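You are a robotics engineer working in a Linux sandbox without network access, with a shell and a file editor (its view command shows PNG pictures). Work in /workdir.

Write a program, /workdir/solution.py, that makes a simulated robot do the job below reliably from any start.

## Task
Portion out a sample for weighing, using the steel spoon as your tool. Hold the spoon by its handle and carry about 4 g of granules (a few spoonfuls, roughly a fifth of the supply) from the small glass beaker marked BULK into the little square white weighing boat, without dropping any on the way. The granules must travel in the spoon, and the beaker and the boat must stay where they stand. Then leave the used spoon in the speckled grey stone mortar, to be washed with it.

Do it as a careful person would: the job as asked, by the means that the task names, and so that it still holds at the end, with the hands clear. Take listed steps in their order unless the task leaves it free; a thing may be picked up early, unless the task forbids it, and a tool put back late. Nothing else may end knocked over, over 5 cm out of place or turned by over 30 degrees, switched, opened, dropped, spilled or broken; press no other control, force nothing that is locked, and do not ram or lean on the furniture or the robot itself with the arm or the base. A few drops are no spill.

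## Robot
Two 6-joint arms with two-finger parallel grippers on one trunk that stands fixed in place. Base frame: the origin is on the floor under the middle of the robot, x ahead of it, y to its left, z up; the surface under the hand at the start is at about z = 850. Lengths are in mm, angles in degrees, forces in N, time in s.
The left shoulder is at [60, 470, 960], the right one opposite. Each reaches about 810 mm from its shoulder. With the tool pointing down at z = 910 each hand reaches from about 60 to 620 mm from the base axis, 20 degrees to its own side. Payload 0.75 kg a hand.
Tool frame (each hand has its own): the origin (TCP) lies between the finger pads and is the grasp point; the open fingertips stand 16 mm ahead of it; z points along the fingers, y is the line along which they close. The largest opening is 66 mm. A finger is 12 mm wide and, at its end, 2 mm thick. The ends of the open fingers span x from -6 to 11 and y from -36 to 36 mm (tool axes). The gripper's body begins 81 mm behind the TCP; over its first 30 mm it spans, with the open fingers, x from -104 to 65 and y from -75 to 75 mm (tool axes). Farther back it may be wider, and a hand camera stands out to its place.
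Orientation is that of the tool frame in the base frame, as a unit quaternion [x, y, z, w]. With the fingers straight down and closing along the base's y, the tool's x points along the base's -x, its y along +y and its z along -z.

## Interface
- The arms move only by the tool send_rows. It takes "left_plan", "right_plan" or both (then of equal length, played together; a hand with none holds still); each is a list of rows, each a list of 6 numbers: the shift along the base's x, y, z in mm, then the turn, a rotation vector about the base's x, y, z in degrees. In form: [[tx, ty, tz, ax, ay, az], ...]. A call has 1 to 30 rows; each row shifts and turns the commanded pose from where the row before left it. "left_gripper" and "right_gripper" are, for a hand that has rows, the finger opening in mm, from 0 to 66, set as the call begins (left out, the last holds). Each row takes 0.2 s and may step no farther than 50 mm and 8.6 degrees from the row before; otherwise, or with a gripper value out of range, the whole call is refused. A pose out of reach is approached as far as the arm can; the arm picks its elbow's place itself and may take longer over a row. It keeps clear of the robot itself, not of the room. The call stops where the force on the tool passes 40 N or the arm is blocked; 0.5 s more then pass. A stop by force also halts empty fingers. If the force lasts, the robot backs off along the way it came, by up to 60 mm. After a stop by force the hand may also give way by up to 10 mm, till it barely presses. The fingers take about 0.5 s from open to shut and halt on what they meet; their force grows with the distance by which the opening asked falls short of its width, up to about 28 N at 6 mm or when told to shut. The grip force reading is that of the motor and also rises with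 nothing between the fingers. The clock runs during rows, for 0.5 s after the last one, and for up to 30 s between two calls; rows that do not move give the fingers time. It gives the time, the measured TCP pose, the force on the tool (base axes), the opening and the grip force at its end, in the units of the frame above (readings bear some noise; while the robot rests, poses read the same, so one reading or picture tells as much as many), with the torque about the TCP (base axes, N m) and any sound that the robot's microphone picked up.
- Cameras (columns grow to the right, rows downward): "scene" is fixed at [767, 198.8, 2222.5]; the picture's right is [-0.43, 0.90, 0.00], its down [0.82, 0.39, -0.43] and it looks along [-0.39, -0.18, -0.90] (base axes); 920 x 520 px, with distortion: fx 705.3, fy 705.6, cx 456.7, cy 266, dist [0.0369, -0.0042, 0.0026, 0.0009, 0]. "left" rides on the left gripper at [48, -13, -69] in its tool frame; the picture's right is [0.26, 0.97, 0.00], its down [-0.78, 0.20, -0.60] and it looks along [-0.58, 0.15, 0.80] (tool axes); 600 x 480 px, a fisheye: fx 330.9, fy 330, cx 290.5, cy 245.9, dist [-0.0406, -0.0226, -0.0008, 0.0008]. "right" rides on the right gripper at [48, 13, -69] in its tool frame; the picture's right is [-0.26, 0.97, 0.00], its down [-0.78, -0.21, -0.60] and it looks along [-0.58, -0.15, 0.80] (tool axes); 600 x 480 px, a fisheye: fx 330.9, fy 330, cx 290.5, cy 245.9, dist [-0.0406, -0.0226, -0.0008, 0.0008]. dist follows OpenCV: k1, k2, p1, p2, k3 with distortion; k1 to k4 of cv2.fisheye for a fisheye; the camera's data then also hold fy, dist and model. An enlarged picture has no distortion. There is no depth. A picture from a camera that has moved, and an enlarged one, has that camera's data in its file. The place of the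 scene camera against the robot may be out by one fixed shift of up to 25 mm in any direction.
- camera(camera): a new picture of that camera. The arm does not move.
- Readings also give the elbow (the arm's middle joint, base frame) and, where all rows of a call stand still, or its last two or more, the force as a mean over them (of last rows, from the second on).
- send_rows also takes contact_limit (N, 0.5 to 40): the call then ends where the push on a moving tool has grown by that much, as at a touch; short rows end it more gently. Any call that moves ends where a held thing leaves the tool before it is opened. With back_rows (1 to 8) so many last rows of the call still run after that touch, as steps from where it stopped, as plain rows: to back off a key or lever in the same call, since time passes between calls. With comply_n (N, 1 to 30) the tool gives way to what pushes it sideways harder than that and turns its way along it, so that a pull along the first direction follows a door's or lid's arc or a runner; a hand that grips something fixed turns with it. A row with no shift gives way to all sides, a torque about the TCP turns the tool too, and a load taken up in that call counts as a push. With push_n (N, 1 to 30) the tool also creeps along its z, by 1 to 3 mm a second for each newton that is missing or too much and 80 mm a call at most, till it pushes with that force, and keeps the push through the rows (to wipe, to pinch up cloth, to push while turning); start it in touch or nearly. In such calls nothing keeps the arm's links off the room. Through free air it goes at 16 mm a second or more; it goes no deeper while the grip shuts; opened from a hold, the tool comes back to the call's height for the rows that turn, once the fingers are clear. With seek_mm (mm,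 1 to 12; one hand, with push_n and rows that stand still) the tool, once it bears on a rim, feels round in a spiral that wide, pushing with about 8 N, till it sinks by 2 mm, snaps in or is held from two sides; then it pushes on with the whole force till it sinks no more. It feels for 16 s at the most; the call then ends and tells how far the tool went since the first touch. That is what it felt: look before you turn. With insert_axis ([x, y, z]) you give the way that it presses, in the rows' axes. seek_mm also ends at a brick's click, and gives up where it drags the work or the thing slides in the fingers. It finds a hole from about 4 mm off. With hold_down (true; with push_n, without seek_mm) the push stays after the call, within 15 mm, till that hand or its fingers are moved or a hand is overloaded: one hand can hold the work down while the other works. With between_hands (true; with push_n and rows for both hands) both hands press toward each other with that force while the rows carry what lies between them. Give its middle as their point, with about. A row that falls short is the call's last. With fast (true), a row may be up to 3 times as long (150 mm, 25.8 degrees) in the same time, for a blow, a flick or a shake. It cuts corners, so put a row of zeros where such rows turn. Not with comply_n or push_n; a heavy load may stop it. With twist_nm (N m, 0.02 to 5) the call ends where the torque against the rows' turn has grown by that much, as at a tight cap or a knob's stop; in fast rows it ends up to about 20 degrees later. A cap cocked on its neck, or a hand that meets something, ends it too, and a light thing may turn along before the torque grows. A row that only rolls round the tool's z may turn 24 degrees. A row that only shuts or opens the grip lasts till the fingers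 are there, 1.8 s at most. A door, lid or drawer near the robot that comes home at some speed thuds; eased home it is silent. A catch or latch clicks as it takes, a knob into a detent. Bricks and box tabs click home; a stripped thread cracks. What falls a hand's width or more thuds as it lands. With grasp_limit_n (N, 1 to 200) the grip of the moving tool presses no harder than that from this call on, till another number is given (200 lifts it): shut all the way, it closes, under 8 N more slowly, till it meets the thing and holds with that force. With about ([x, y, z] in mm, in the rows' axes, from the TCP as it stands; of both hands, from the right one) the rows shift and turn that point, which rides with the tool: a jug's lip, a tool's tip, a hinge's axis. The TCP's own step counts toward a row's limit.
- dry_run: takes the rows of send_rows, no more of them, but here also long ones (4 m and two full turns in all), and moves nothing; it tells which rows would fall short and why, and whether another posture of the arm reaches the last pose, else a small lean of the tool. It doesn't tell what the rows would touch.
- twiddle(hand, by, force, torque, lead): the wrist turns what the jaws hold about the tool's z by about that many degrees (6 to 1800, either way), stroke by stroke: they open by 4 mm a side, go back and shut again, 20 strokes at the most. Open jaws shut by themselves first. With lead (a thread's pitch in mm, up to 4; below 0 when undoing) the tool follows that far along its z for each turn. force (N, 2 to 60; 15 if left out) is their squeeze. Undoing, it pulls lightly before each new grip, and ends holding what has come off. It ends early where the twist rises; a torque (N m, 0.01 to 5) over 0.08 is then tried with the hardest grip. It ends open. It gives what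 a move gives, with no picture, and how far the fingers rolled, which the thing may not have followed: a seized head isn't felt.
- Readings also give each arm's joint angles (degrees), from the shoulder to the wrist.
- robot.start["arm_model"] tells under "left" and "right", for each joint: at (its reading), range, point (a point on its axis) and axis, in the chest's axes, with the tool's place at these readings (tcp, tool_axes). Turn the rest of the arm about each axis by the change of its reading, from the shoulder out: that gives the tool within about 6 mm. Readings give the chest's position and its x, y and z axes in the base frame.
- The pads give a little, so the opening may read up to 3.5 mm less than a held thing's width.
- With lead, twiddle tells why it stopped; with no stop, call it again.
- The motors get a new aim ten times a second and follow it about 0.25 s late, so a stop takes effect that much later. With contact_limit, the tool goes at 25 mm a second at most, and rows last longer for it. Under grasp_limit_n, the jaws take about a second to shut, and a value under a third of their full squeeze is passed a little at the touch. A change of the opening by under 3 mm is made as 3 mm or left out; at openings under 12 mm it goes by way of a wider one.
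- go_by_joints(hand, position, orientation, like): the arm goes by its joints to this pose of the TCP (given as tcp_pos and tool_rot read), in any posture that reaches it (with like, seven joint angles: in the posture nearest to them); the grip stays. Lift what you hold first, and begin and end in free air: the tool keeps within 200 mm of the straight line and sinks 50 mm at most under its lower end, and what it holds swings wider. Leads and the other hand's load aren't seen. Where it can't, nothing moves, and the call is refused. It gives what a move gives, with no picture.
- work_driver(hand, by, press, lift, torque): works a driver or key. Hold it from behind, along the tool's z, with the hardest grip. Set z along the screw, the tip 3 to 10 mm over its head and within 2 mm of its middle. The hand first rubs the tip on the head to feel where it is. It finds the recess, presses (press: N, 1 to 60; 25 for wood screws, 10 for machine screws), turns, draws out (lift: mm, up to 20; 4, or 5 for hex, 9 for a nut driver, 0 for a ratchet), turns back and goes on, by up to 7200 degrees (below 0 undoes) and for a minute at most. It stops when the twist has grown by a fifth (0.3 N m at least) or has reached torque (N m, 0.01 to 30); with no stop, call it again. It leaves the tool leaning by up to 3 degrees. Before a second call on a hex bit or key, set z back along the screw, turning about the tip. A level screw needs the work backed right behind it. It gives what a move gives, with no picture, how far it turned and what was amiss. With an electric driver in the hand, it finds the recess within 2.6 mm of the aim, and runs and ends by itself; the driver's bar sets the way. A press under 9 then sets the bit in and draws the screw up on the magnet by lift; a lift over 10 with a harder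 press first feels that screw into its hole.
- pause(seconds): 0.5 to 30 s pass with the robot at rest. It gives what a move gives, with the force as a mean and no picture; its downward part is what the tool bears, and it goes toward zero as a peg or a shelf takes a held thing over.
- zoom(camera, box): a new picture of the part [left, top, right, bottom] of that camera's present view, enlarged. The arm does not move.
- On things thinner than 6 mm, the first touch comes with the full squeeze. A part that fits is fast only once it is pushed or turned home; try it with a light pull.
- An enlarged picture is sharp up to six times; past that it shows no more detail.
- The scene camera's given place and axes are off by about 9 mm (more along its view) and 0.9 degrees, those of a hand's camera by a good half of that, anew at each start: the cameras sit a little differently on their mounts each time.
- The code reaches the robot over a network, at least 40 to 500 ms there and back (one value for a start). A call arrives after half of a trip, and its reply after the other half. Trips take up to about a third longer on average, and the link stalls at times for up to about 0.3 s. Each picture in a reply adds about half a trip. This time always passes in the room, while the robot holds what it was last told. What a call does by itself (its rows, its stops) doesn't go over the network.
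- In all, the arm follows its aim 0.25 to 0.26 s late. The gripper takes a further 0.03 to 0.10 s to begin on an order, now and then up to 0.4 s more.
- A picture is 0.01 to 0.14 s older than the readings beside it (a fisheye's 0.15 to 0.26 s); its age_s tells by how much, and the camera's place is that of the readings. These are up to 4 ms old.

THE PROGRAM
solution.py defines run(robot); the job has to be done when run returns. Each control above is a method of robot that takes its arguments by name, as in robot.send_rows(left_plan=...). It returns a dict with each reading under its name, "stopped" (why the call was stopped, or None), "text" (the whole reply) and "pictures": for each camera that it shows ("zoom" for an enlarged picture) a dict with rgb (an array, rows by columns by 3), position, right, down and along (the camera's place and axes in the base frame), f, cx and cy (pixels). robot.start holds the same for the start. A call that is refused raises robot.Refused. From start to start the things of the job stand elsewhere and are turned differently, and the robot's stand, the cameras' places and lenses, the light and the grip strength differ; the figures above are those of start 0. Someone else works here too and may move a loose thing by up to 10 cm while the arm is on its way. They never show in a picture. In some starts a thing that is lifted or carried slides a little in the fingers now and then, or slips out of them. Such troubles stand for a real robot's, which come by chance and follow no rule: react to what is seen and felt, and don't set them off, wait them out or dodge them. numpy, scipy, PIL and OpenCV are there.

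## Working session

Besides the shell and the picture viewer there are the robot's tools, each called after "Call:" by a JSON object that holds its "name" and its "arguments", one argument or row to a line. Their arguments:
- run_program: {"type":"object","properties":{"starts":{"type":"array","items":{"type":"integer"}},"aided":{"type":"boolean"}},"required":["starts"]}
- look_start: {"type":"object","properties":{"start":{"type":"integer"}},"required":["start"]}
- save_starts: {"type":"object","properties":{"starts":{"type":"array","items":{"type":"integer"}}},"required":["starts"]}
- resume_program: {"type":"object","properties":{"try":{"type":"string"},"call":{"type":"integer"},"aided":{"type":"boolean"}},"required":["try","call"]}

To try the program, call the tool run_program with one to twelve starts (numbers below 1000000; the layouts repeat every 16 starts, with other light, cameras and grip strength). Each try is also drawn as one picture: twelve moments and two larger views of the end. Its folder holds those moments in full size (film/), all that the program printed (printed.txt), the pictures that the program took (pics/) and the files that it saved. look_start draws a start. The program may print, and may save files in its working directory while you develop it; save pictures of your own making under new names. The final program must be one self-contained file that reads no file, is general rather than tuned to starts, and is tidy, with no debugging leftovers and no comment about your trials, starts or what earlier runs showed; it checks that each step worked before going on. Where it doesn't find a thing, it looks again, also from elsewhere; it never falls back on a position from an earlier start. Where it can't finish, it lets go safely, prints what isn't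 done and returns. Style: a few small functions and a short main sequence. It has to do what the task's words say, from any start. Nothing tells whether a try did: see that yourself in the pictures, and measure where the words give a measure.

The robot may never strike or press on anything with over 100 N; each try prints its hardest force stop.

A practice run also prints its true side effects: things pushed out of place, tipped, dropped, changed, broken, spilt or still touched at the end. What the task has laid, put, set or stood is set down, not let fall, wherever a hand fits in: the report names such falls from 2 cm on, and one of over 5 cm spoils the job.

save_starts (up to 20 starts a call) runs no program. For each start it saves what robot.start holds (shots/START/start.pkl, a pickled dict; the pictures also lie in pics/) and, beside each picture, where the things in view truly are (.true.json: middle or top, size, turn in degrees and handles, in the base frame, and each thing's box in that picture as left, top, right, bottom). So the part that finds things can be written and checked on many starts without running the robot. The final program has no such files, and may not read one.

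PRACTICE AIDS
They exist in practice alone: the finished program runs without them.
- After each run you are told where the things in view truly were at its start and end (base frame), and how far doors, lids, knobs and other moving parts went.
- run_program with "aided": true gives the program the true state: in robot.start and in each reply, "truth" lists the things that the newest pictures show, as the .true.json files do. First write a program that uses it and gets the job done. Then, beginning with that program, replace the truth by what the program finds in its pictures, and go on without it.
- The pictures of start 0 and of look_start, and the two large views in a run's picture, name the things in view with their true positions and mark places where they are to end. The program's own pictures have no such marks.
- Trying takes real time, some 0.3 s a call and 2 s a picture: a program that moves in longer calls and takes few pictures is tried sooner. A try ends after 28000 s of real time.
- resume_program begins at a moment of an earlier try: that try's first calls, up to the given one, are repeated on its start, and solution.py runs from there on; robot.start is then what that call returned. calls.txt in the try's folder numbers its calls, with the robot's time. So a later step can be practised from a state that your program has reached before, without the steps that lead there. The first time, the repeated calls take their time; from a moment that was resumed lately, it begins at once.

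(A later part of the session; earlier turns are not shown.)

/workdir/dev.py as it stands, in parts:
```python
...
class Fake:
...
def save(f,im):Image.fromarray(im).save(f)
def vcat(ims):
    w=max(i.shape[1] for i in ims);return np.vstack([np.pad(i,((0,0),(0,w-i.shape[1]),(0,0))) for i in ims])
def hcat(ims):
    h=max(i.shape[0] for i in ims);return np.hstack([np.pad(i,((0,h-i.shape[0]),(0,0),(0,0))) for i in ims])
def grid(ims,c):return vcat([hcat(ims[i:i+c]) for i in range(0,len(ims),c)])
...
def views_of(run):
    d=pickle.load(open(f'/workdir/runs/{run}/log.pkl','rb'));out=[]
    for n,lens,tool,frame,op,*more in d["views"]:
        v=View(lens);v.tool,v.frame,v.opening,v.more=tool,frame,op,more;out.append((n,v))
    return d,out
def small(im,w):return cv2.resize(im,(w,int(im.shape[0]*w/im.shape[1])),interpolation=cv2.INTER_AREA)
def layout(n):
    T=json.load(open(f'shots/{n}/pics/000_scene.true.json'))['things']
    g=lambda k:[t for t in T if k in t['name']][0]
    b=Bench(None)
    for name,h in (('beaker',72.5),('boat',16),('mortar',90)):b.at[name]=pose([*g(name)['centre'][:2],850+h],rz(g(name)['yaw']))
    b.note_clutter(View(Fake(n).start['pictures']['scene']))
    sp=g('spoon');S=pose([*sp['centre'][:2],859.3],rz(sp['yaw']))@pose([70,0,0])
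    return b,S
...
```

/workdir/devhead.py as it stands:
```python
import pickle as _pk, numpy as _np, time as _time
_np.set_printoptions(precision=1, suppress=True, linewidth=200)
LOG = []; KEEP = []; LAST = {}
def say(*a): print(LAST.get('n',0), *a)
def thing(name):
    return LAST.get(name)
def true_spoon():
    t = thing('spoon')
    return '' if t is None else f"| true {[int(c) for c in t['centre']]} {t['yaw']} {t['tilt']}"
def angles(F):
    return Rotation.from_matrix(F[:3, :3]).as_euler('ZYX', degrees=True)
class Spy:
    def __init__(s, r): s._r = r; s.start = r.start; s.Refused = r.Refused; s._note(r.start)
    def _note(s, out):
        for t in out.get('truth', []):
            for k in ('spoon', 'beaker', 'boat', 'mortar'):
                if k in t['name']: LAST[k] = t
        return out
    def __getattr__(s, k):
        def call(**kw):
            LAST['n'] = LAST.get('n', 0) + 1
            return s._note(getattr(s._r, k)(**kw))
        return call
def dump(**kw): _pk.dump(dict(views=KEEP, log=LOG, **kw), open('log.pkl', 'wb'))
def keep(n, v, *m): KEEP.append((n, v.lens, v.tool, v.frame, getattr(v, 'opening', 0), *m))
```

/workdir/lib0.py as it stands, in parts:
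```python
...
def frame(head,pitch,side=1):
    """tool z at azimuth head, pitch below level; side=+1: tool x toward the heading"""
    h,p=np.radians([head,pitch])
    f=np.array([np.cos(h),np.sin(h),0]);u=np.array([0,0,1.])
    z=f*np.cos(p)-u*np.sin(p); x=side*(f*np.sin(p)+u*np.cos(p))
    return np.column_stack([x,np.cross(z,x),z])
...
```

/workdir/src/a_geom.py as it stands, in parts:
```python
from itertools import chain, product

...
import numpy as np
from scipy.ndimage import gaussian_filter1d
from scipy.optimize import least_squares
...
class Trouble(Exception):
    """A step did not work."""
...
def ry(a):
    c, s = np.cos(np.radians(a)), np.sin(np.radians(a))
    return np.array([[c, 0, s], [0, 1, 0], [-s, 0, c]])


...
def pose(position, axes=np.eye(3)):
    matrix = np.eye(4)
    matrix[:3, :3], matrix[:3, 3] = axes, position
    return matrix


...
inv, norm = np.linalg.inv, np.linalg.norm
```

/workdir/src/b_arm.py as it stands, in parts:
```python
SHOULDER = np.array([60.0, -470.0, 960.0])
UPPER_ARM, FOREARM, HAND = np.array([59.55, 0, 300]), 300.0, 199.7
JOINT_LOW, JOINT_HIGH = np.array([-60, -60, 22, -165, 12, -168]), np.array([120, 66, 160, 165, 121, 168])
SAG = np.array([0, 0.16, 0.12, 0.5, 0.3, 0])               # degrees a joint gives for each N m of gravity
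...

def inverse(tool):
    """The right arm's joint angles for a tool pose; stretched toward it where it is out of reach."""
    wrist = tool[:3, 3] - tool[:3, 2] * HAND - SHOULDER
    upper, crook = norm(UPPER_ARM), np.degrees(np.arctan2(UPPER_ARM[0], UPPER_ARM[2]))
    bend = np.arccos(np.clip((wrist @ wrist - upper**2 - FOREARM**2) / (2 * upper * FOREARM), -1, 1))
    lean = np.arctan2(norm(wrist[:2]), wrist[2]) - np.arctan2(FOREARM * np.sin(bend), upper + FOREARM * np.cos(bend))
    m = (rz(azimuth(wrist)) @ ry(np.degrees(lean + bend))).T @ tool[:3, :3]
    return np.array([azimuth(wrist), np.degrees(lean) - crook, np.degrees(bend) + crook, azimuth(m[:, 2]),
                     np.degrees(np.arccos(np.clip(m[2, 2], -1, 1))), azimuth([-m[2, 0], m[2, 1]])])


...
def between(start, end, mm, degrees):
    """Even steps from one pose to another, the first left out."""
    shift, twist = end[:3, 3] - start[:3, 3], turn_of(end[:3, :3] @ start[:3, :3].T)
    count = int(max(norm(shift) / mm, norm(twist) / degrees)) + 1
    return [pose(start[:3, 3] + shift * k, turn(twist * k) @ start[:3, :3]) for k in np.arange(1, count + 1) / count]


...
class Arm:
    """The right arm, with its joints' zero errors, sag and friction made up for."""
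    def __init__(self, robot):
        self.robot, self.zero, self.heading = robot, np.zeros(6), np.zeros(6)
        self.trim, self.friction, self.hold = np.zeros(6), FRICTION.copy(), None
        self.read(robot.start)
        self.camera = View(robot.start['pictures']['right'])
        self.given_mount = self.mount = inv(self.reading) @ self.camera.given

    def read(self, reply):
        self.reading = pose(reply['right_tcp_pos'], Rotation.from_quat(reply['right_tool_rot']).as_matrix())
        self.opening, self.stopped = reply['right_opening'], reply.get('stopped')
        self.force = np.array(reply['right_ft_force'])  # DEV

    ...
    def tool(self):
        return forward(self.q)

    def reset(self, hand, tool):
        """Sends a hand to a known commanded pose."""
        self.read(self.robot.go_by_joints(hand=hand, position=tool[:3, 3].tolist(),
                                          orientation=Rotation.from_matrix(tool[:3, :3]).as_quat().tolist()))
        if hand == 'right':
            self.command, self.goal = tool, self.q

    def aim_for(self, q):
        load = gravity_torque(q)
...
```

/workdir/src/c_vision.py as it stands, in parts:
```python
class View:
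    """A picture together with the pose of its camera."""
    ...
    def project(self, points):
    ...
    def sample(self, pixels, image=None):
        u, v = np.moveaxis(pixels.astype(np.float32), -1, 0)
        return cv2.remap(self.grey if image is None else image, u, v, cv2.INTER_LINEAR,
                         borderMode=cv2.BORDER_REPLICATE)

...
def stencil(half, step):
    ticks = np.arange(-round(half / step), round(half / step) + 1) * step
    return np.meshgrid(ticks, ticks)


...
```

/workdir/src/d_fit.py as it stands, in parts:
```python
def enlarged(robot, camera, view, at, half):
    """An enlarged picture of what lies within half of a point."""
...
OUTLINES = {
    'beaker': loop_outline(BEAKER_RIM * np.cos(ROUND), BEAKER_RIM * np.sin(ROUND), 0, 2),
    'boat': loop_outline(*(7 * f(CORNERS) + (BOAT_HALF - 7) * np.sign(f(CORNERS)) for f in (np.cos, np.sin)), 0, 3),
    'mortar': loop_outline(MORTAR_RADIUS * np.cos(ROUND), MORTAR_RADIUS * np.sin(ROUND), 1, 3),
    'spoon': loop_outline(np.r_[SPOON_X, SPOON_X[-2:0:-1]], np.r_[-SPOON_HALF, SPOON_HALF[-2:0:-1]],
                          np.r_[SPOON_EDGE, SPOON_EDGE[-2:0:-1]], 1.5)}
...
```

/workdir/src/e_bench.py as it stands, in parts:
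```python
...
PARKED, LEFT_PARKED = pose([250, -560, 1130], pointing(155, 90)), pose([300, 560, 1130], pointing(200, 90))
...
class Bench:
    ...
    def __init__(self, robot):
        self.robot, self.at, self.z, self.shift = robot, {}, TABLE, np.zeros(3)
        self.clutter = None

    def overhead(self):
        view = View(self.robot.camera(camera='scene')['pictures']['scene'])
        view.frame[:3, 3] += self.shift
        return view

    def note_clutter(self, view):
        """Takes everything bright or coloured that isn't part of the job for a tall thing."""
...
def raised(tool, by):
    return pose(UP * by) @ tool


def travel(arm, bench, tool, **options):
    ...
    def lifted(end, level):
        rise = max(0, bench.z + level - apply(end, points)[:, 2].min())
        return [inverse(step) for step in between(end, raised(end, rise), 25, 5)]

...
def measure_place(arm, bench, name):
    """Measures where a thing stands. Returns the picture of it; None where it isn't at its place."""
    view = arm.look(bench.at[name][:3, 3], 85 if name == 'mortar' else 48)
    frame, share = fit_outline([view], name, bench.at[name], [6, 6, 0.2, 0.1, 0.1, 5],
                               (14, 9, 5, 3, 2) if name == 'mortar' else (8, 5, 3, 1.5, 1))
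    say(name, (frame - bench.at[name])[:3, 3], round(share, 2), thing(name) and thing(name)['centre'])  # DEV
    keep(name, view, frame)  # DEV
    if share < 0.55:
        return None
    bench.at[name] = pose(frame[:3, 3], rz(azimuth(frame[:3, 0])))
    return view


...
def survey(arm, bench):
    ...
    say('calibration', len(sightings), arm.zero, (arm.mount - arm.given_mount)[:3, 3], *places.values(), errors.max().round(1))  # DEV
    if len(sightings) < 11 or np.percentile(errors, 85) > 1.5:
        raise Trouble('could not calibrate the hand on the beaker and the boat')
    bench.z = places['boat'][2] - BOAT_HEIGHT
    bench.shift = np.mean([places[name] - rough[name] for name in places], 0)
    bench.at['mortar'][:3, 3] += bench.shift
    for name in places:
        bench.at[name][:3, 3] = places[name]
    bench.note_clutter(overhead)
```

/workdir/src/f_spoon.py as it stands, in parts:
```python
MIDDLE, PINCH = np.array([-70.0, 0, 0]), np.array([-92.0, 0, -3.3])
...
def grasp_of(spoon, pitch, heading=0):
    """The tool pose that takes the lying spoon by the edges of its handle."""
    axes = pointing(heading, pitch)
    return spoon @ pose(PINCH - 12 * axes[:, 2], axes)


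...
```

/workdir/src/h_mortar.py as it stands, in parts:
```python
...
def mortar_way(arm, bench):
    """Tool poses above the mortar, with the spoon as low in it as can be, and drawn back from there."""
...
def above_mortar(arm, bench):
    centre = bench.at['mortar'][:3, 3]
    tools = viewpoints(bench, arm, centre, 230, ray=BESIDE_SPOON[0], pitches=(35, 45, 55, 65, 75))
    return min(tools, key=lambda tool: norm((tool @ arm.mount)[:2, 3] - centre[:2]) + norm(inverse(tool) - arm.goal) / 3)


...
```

View /workdir/v/a.png

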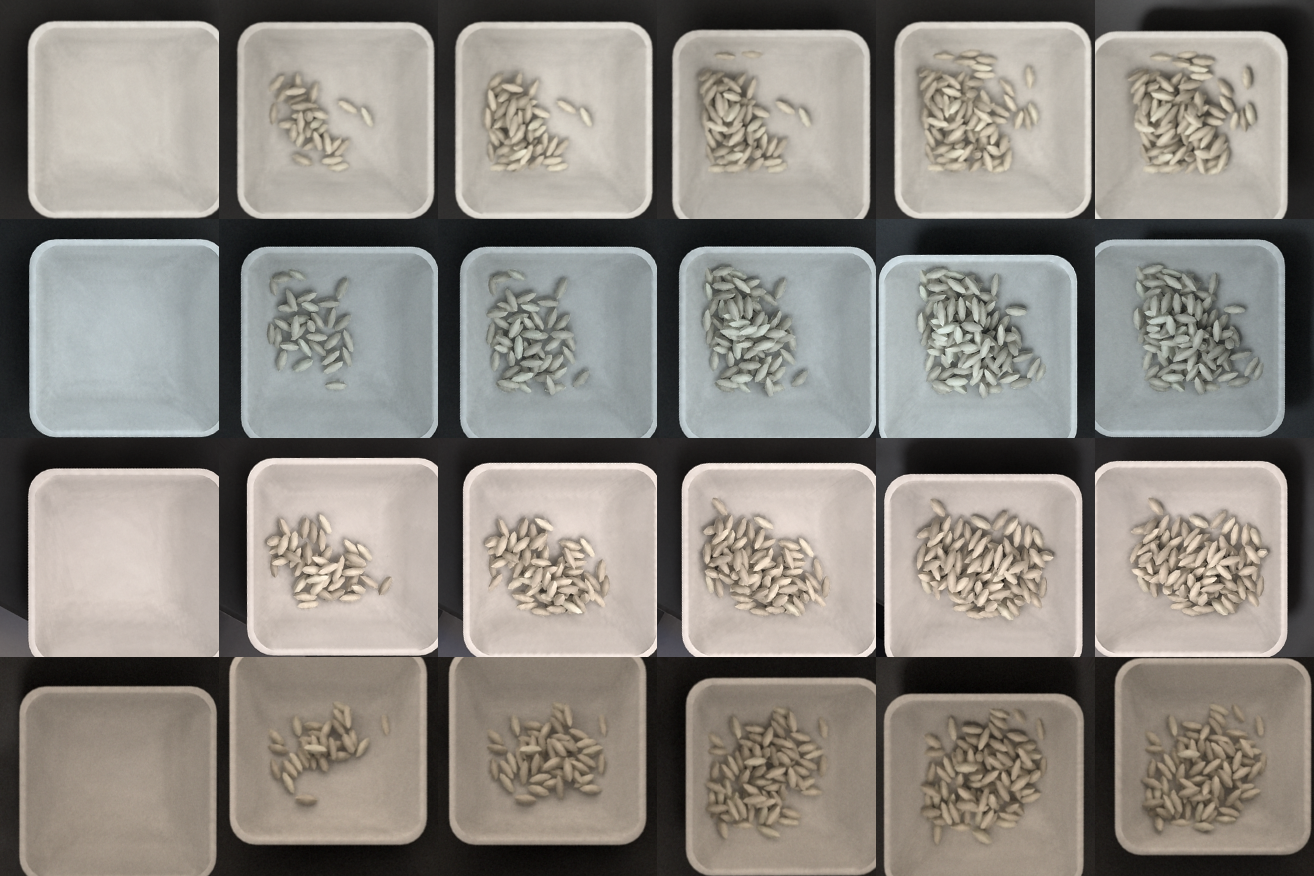

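View /workdir/v/b.png

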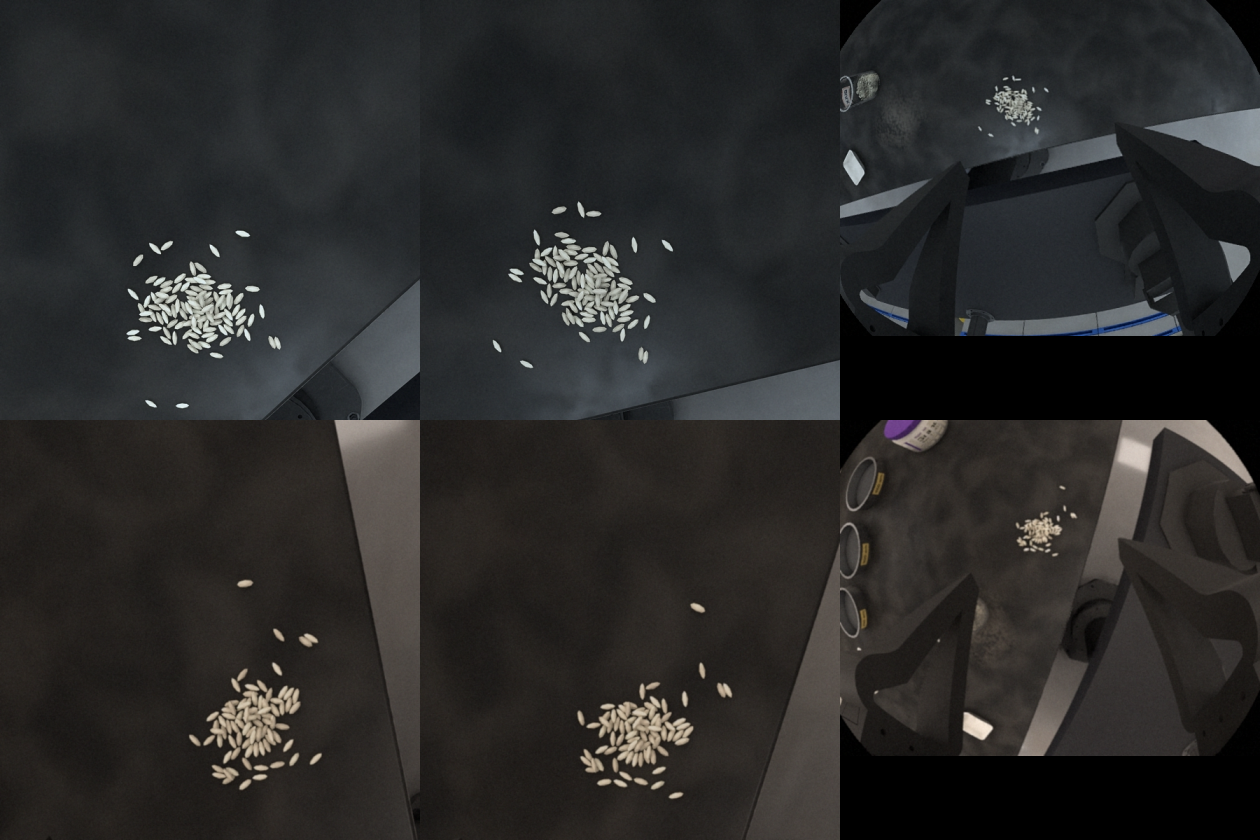

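```bash
cd /workdir; cat > t10.py <<'E'
exec(open('dev.py').read())
from itertools import combinations
def sweep(views,levels,step=.4,half=27,floor=None):
    x,y=stencil(half,step);B=lambda im,s:cv2.GaussianBlur(im,(0,0),s)
    tex=[]
    for v in views:
        px=v.lens['f']/norm(v.frame[:3,3]);g=np.log(v.grey+10)
        tex.append(B(g,.25*px)-B(g,1.2*px))
    base=0*x if floor is None else floor(x,y)
    S=[]
    for t in levels:
        P=np.stack([x,y,base+t],-1);L=[v.sample(v.project(P),T) for v,T in zip(views,tex)]
        E=[B(l*l,3)+EPS**2 for l in L]
        S.append(np.mean([B(L[i]*L[j],3)/np.sqrt(E[i]*E[j]) for i,j in combinations(range(len(L)),2)],0))
    return np.array(S),x,y
EPS=.012
if __name__=='__main__':
  ims=[];lv=np.arange(-18,-2,.3)
  for s in (4,8,9,13):
    d,V=views_of(f'026_start{s}');C=[v for n,v in V if n=='count']
    for k in range(0,len(C),3):
        S,x,y=sweep(C[k:k+3],lv);h=lv[S.argmax(0)];c=S.max(0)
        im=cv2.applyColorMap(((h+18)*16).astype(np.uint8),cv2.COLORMAP_TURBO)[...,::-1]*(c>.3)[...,None]
        ims.append(cv2.resize(im.astype(np.uint8),None,fx=1.6,fy=1.6))
        print(s,k//3,(c>.3).sum()*.16,np.percentile(h[c>.5],[2,10,50,90]) if (c>.5).any() else '')
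  save('v/a.png',grid(ims,5))
E
time python t10.py
```

```text
4 0 249.92000000000002 [-11.1 -10.8  -8.4  -3. ]
4 1 1078.72 [-13.5 -12.3 -11.1  -9.3]
4 2 1189.6000000000001 [-13.5 -12.  -10.8  -8.1]
4 3 1692.8 [-12.9 -11.7 -10.5  -6.9]
4 4 1898.4 [-17.7 -12.3 -10.5  -7.5]
8 0 122.24000000000001 [-10.2  -9.9  -9.6  -9.6]
8 1 1325.1200000000001 [-12.9 -12.  -11.4 -10.5]
8 2 1560.48 [-13.5 -12.  -11.1  -9.3]
8 3 1611.2 [-13.8 -12.   -9.9  -7.5]
8 4 1868.32 [-12.6 -11.7  -9.9  -6.9]
9 0 504.16 [-10.2   -9.99  -2.1   -2.1 ]
9 1 1313.92 [-13.8 -12.  -11.1  -9.6]
9 2 1590.24 [-12.8 -12.  -10.8  -8.4]
9 3 1703.3600000000001 [-12.6 -12.  -10.5  -6.9]
9 4 1901.28 [-12.9 -12.   -9.6  -6.9]
13 0 64.8 
13 1 1096.48 [-12.9 -12.  -11.1  -9.6]
13 2 1390.24 [-12.6 -11.7 -11.1  -9.3]
13 3 1855.3600000000001 [-12.  -11.4 -10.8  -8.7]
13 4 1897.92 [-12.  -11.4 -10.5  -8.4]
real	0m4.552s
user	0m4.422s
sys	0m0.297s
```

View /workdir/v/a.png

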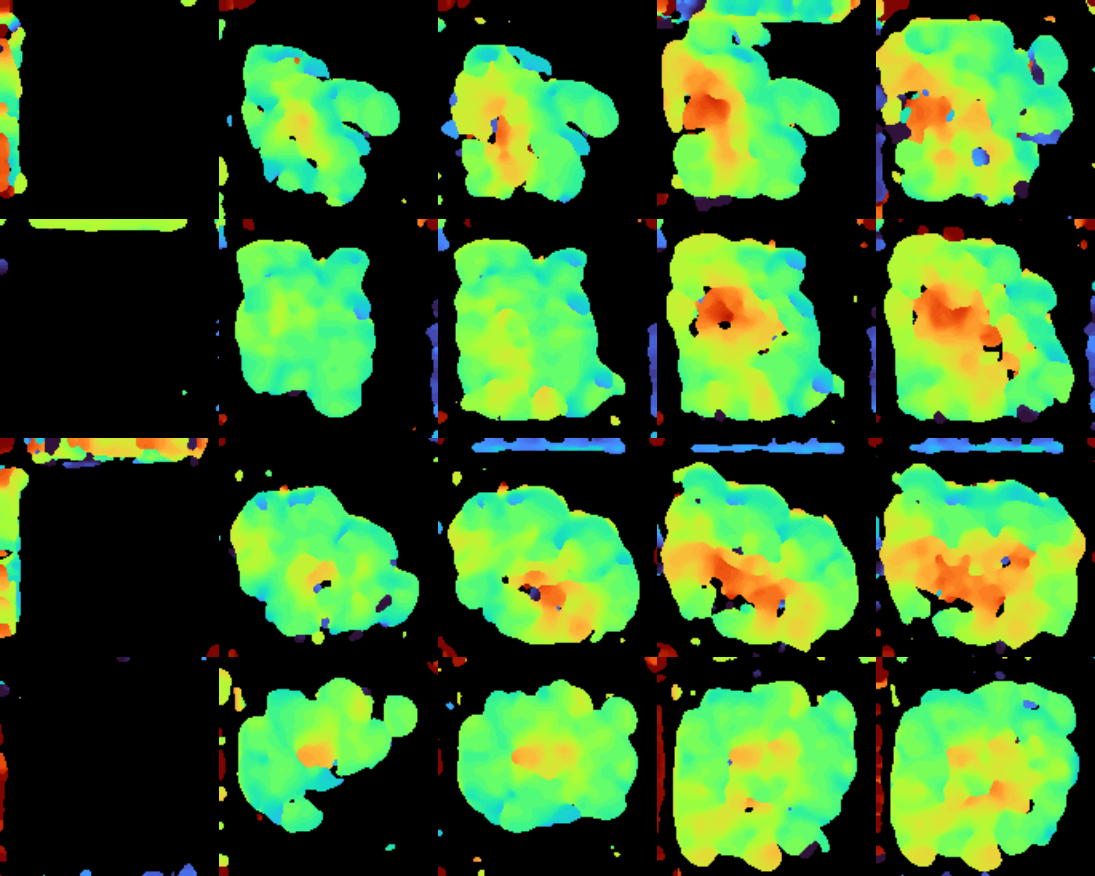

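```bash
cd /workdir; cat > t10.py <<'E'
exec(open('dev.py').read())
from itertools import combinations
from scipy.ndimage import gaussian_filter as blur, binary_closing
BOAT_FLOOR=-14
def disc(n):return cv2.getStructuringElement(cv2.MORPH_ELLIPSE,(n,n))
def detail(view):
    size=view.lens['f']/norm(view.frame[:3,3]);grey=np.log(view.grey+10)
    inside=cv2.fillPoly(np.zeros_like(grey),[view.project(0.86*OUTLINES['boat'][0]).astype(np.int32)],1)
    return (blur(grey,.25*size)-blur(grey,1.1*size))*inside
def heap(views,step=1/3):
    x,y=stencil(24,step);details=[detail(v) for v in views]
    def layers(z):
        return np.array([v.sample(v.project(np.stack([x,y,z+0*x],-1)),d) for v,d in zip(views,details)])
    levels=np.arange(-13,-3,.25);S=[]
    for z in levels:
        L=layers(z);L/=np.sqrt(blur(L**2,(0,3,3))+.01**2)
        S.append(blur(L.sum(0)**2-(L**2).sum(0),4.5)/len(L)/(len(L)-1))
    S=np.array(S);h=levels[S.argmax(0)];c=S.max(0)
    A=-layers(h).mean(0)
    thr=max(.012,.2*np.percentile(A,98))
    m=cv2.morphologyEx(np.pad((A>thr)&(c>.25),10).astype(np.uint8),cv2.MORPH_CLOSE,disc(13))
    m=cv2.erode(m,disc(3))[10:-10,10:-10]
    return m.sum()*step**2,((h-BOAT_FLOOR)*m).sum()*step**2,h,m,A,thr,c
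if __name__=='__main__':
  ims=[]
  for s in (4,8,9,13):
    d,V=views_of(f'026_start{s}');C=[v for n,v in V if n=='count']
    for k in range(0,len(C),3):
        a,vol,h,m,A,thr,c=heap(C[k:k+3])
        g=np.clip(128-A/thr*20,0,255).astype(np.uint8)
        im=(cv2.applyColorMap(((h+14)*22).astype(np.uint8),cv2.COLORMAP_TURBO)[...,::-1]*m[...,None]*.35+g[...,None]*.65).astype(np.uint8)
        ims.append(cv2.resize(im,None,fx=1.6,fy=1.6))
        print(s,k//3,round(a),round(vol),round(thr,3),np.median(c[m>0]).round(2) if m.any() else '',[round(heap(p)[1]) for p in combinations(C[k:k+3],2)])
  save('v/a.png',grid(ims,5))
E
time python t10.py
```

```text
4 0 3 14 0.012 0.31 [24, 95, 17]
4 1 546 1723 0.027 0.56 [1754, 1553, 1893]
4 2 668 2875 0.036 0.61 [2783, 2765, 2953]
4 3 714 3517 0.043 0.65 [3319, 3471, 3662]
4 4 1025 4798 0.046 0.64 [4798]
8 0 1 3 0.012 0.27 [29, 49, 33]
8 1 691 1955 0.037 0.71 [1960, 2114, 1896]
8 2 861 2854 0.047 0.69 [2770, 2989, 2823]
8 3 990 4487 0.051 0.62 [4276, 4780, 4590]
8 4 1134 5656 0.06 0.6 [5856, 5782, 5405]
9 0 3 13 0.012 0.33 [49, 124, 3]
9 1 712 2387 0.043 0.65 [2457, 2502, 2309]
9 2 852 3384 0.05 0.64 [3486, 3520, 3417]
9 3 971 4650 0.054 0.63 [4582, 4776, 4445]
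9 4 1128 5746 0.058 0.61 [5420, 5838, 5883]
13 0 0 1 0.012 0.27 [13, 17, 24]
13 1 547 1808 0.029 0.65 [1829, 1880, 1773]
13 2 853 2936 0.039 0.69 [2906, 3039, 2849]
13 3 1134 4240 0.045 0.68 [4174, 4109, 4681]
13 4 1244 4969 0.046 0.64 [4934, 4845, 5652]
real	0m13.793s
user	0m13.689s
sys	0m0.217s
```

View /workdir/v/a.png

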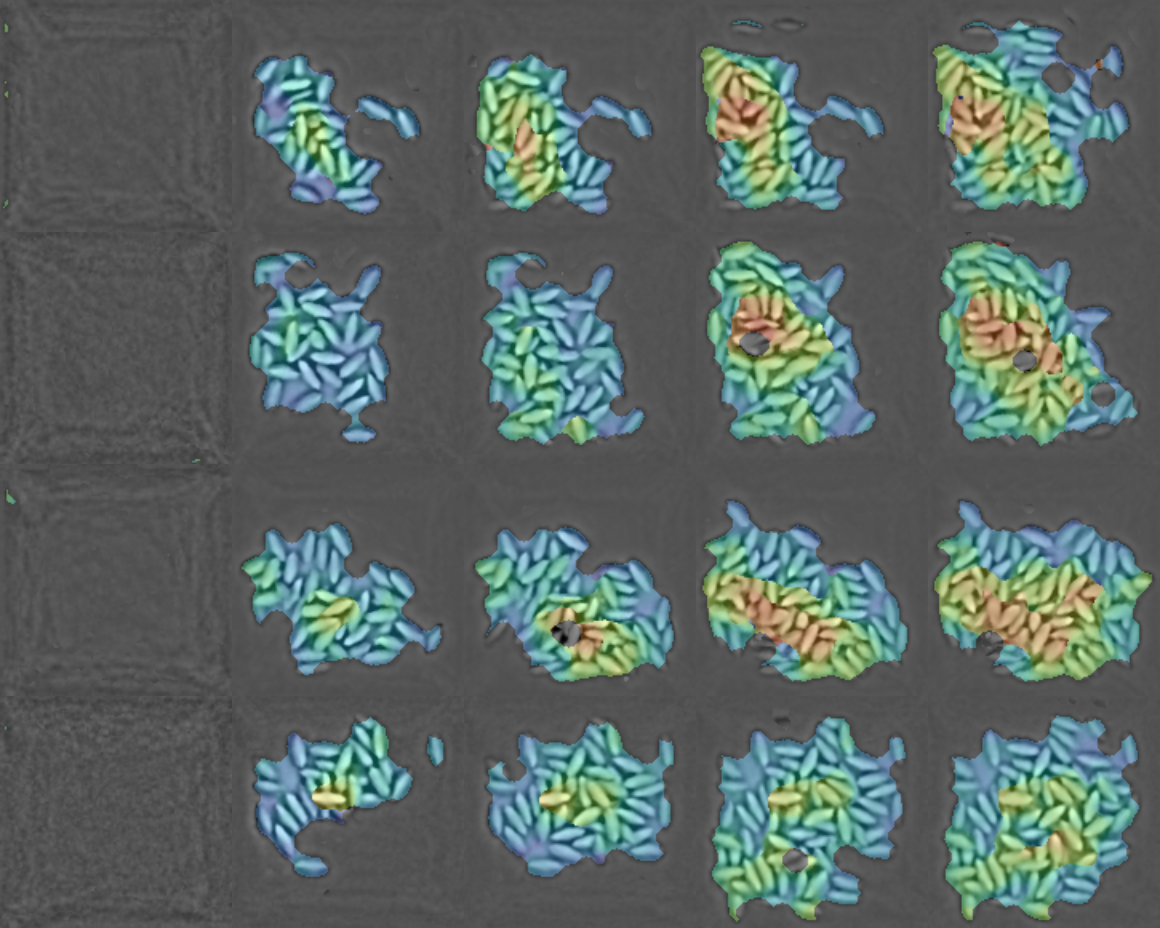

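```bash
cd /workdir; python -c "
exec(open('dev.py').read())
a=[];b=[]
for s in (8,13):
  d,V=views_of(f'026_start{s}')
  a+=[small(v.rgb,660) for n,v in V if n=='sall']
for s in (4,9,13):
  d,V=views_of(f'026_start{s}')
  b+=[small(v.rgb[:330,130:470],220) for n,v in V if n=='load']
save('v/a.png',vcat([hcat(a),grid(b,6)]))
"
```

```text
(no output)
```

View /workdir/v/a.png

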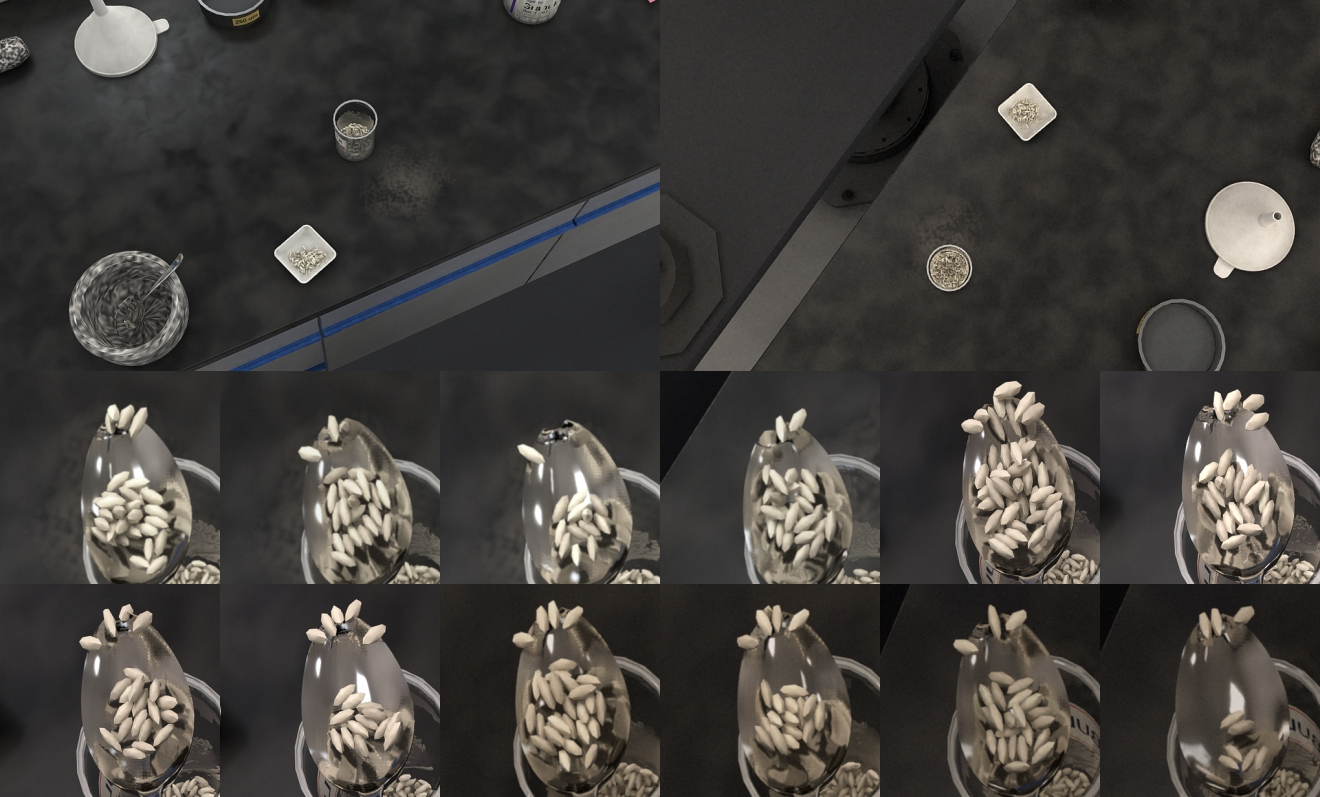

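```bash
cd /workdir; python -c "
exec(open('dev.py').read())
b=[]
for s in (4,8,9,13):
  d,V=views_of(f'026_start{s}')
  H=[v for n,v in V if n=='held'][-8:]
  if s==4:H=H[1:]+H[:1]
  b+=[small(v.rgb[40:400,170:430],150) for v in H]
save('v/a.png',grid(b,8))
"
```

```text
(no output)
```

View /workdir/v/a.png

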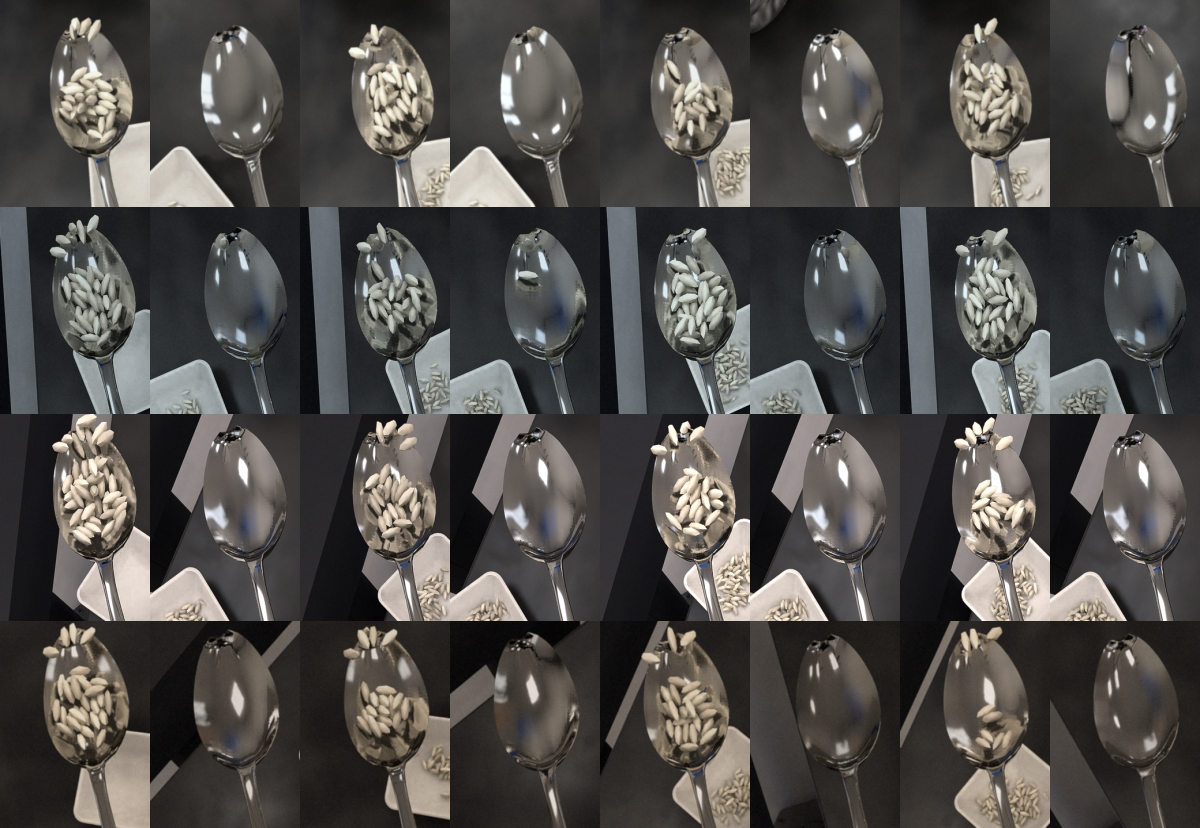

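```bash
cd /workdir; python - <<'E'
def sub(p,*pairs):
    s=open(p).read()
    for a,b in pairs:
        assert s.count(a)==1,(p,a,s.count(a))
        s=s.replace(a,b)
    open(p,'w').write(s)
sub('src/a_geom.py',("from itertools import chain, product","from itertools import chain, product"),("from scipy.ndimage import gaussian_filter1d","from scipy.ndimage import gaussian_filter, gaussian_filter1d"))
sub('src/b_arm.py',("[-60, -60, 22, -165","[-60, -60, 28, -165"),
('''def inverse(tool):
    """The right arm's joint angles for a tool pose; stretched toward it where it is out of reach."""''','''def inverse(tool, least_bend=0):
    """The right arm's joint angles for a tool pose; stretched toward it where it is out of reach."""'''),
("(2 * upper * FOREARM), -1, 1))\n","(2 * upper * FOREARM), -1, 1))\n    bend = max(bend, np.radians(least_bend))\n"),
('''        self.read(self.robot.go_by_joints(hand=hand, position=tool[:3, 3].tolist(),
                                          orientation=Rotation.from_matrix(tool[:3, :3]).as_quat().tolist()))
''','''        try:
            self.read(self.robot.go_by_joints(hand=hand, position=tool[:3, 3].tolist(),
                                              orientation=Rotation.from_matrix(tool[:3, :3]).as_quat().tolist()))
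        except self.robot.Refused as refusal:
            raise Trouble(str(refusal))
'''),
("        self.read(robot.start)\n","        self.read(robot.start)\n        self.command, self.goal = self.reading, self.q\n"))
sub('src/e_bench.py',("return [inverse(step) for step in between(end, raised(end, rise), 25, 5)]","return [inverse(step, least_bend=24) for step in between(end, raised(end, rise), 25, 5)]"),
("85 if name == 'mortar' else 48)","85 if name == 'mortar' else 42)"),
("    bench.note_clutter(overhead)\n","    bench.note_clutter(overhead)\n    bench.empty_mortar = bench.overhead(bench.at['mortar'][:3, 3], 80)\n"),
("        self.clutter = None\n","        self.clutter = self.empty_mortar = None\n"),
('''    def overhead(self):
        view = View(self.robot.camera(camera='scene')['pictures']['scene'])
        view.frame[:3, 3] += self.shift
''','''    def overhead(self, at=None, half=None):
        """A picture from the scene camera: the whole of it, or enlarged on what lies within half of a point."""
        if at is None:
            view = View(self.robot.camera(camera='scene')['pictures']['scene'])
        else:
            view = enlarged(self.robot, 'scene', View(self.robot.start['pictures']['scene']), at - self.shift, half)
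        view.frame[:3, 3] += self.shift
'''))
E
cat > t9.py <<'E'
exec(open('dev.py').read())
out=[]
def say(*a):out.append(a)
for n in range(16):
    b,S=layout(n);arm=Arm(Fake(n));arm.goal=inverse(PARKED);row=[]
    r=norm(b.at['mortar'][:2,3]-SHOULDER[:2])
    if r<765:print(n,int(r));continue
    for dip,sl in ((-8,0),(0,0),(6,0),(0,-6),(0,6)):
      arm.hold=inv(grasp_of(np.eye(4),54))@pose(PINCH+[sl,0,0],ry(dip))@pose(-PINCH)
      try:above_mortar(arm,b);mortar_way(arm,b);row.append(f'{out[-1][1]} {out[-1][2]} {out[-1][3][1:].round()}')
      except Trouble as e:row.append(str(e))
    print(n,int(r),' | '.join(row),flush=True)
E
time python t9.py
```

```text
0 720
1 744
2 745
3 807 17 (10, 48, 90, 0) [41.  6.] | 24 (70, 64, -150, 0) [22.  8.] | 20 (70, 64, -150, 0) [22.  9.] | 2 (80, 72, -150, 0) [22.  2.] | 34 (70, 64, -150, 0) [22. 10.]
4 776 77 (10, 64, 90, 0) [22. 10.] | 84 (90, 64, -120, 0) [22. 13.] | 94 (90, 64, -120, 0) [22. 14.] | 28 (100, 72, -120, 0) [22.  9.] | 108 (10, 56, 90, 24) [23.  4.]
5 727
6 674
7 627
8 781 52 (10, 64, 90, 0) [22.  7.] | 71 (90, 64, -120, 0) [22. 10.] | 75 (100, 64, -120, 0) [22. 10.] | 21 (30, 72, 150, 0) [21. 10.] | 88 (90, 64, -120, 0) [22. 11.]
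9 734
10 792 34 (110, 48, -90, 0) [40. 13.] | 48 (90, 64, -120, 0) [22. 11.] | 57 (30, 64, 120, 0) [22.  9.] | 5 (70, 72, -150, 0) [22.  9.] | 62 (90, 64, -120, 0) [22. 12.]
11 735
12 662
13 747
14 636
15 717
real	0m27.765s
user	0m27.805s
sys	0m0.068s
```

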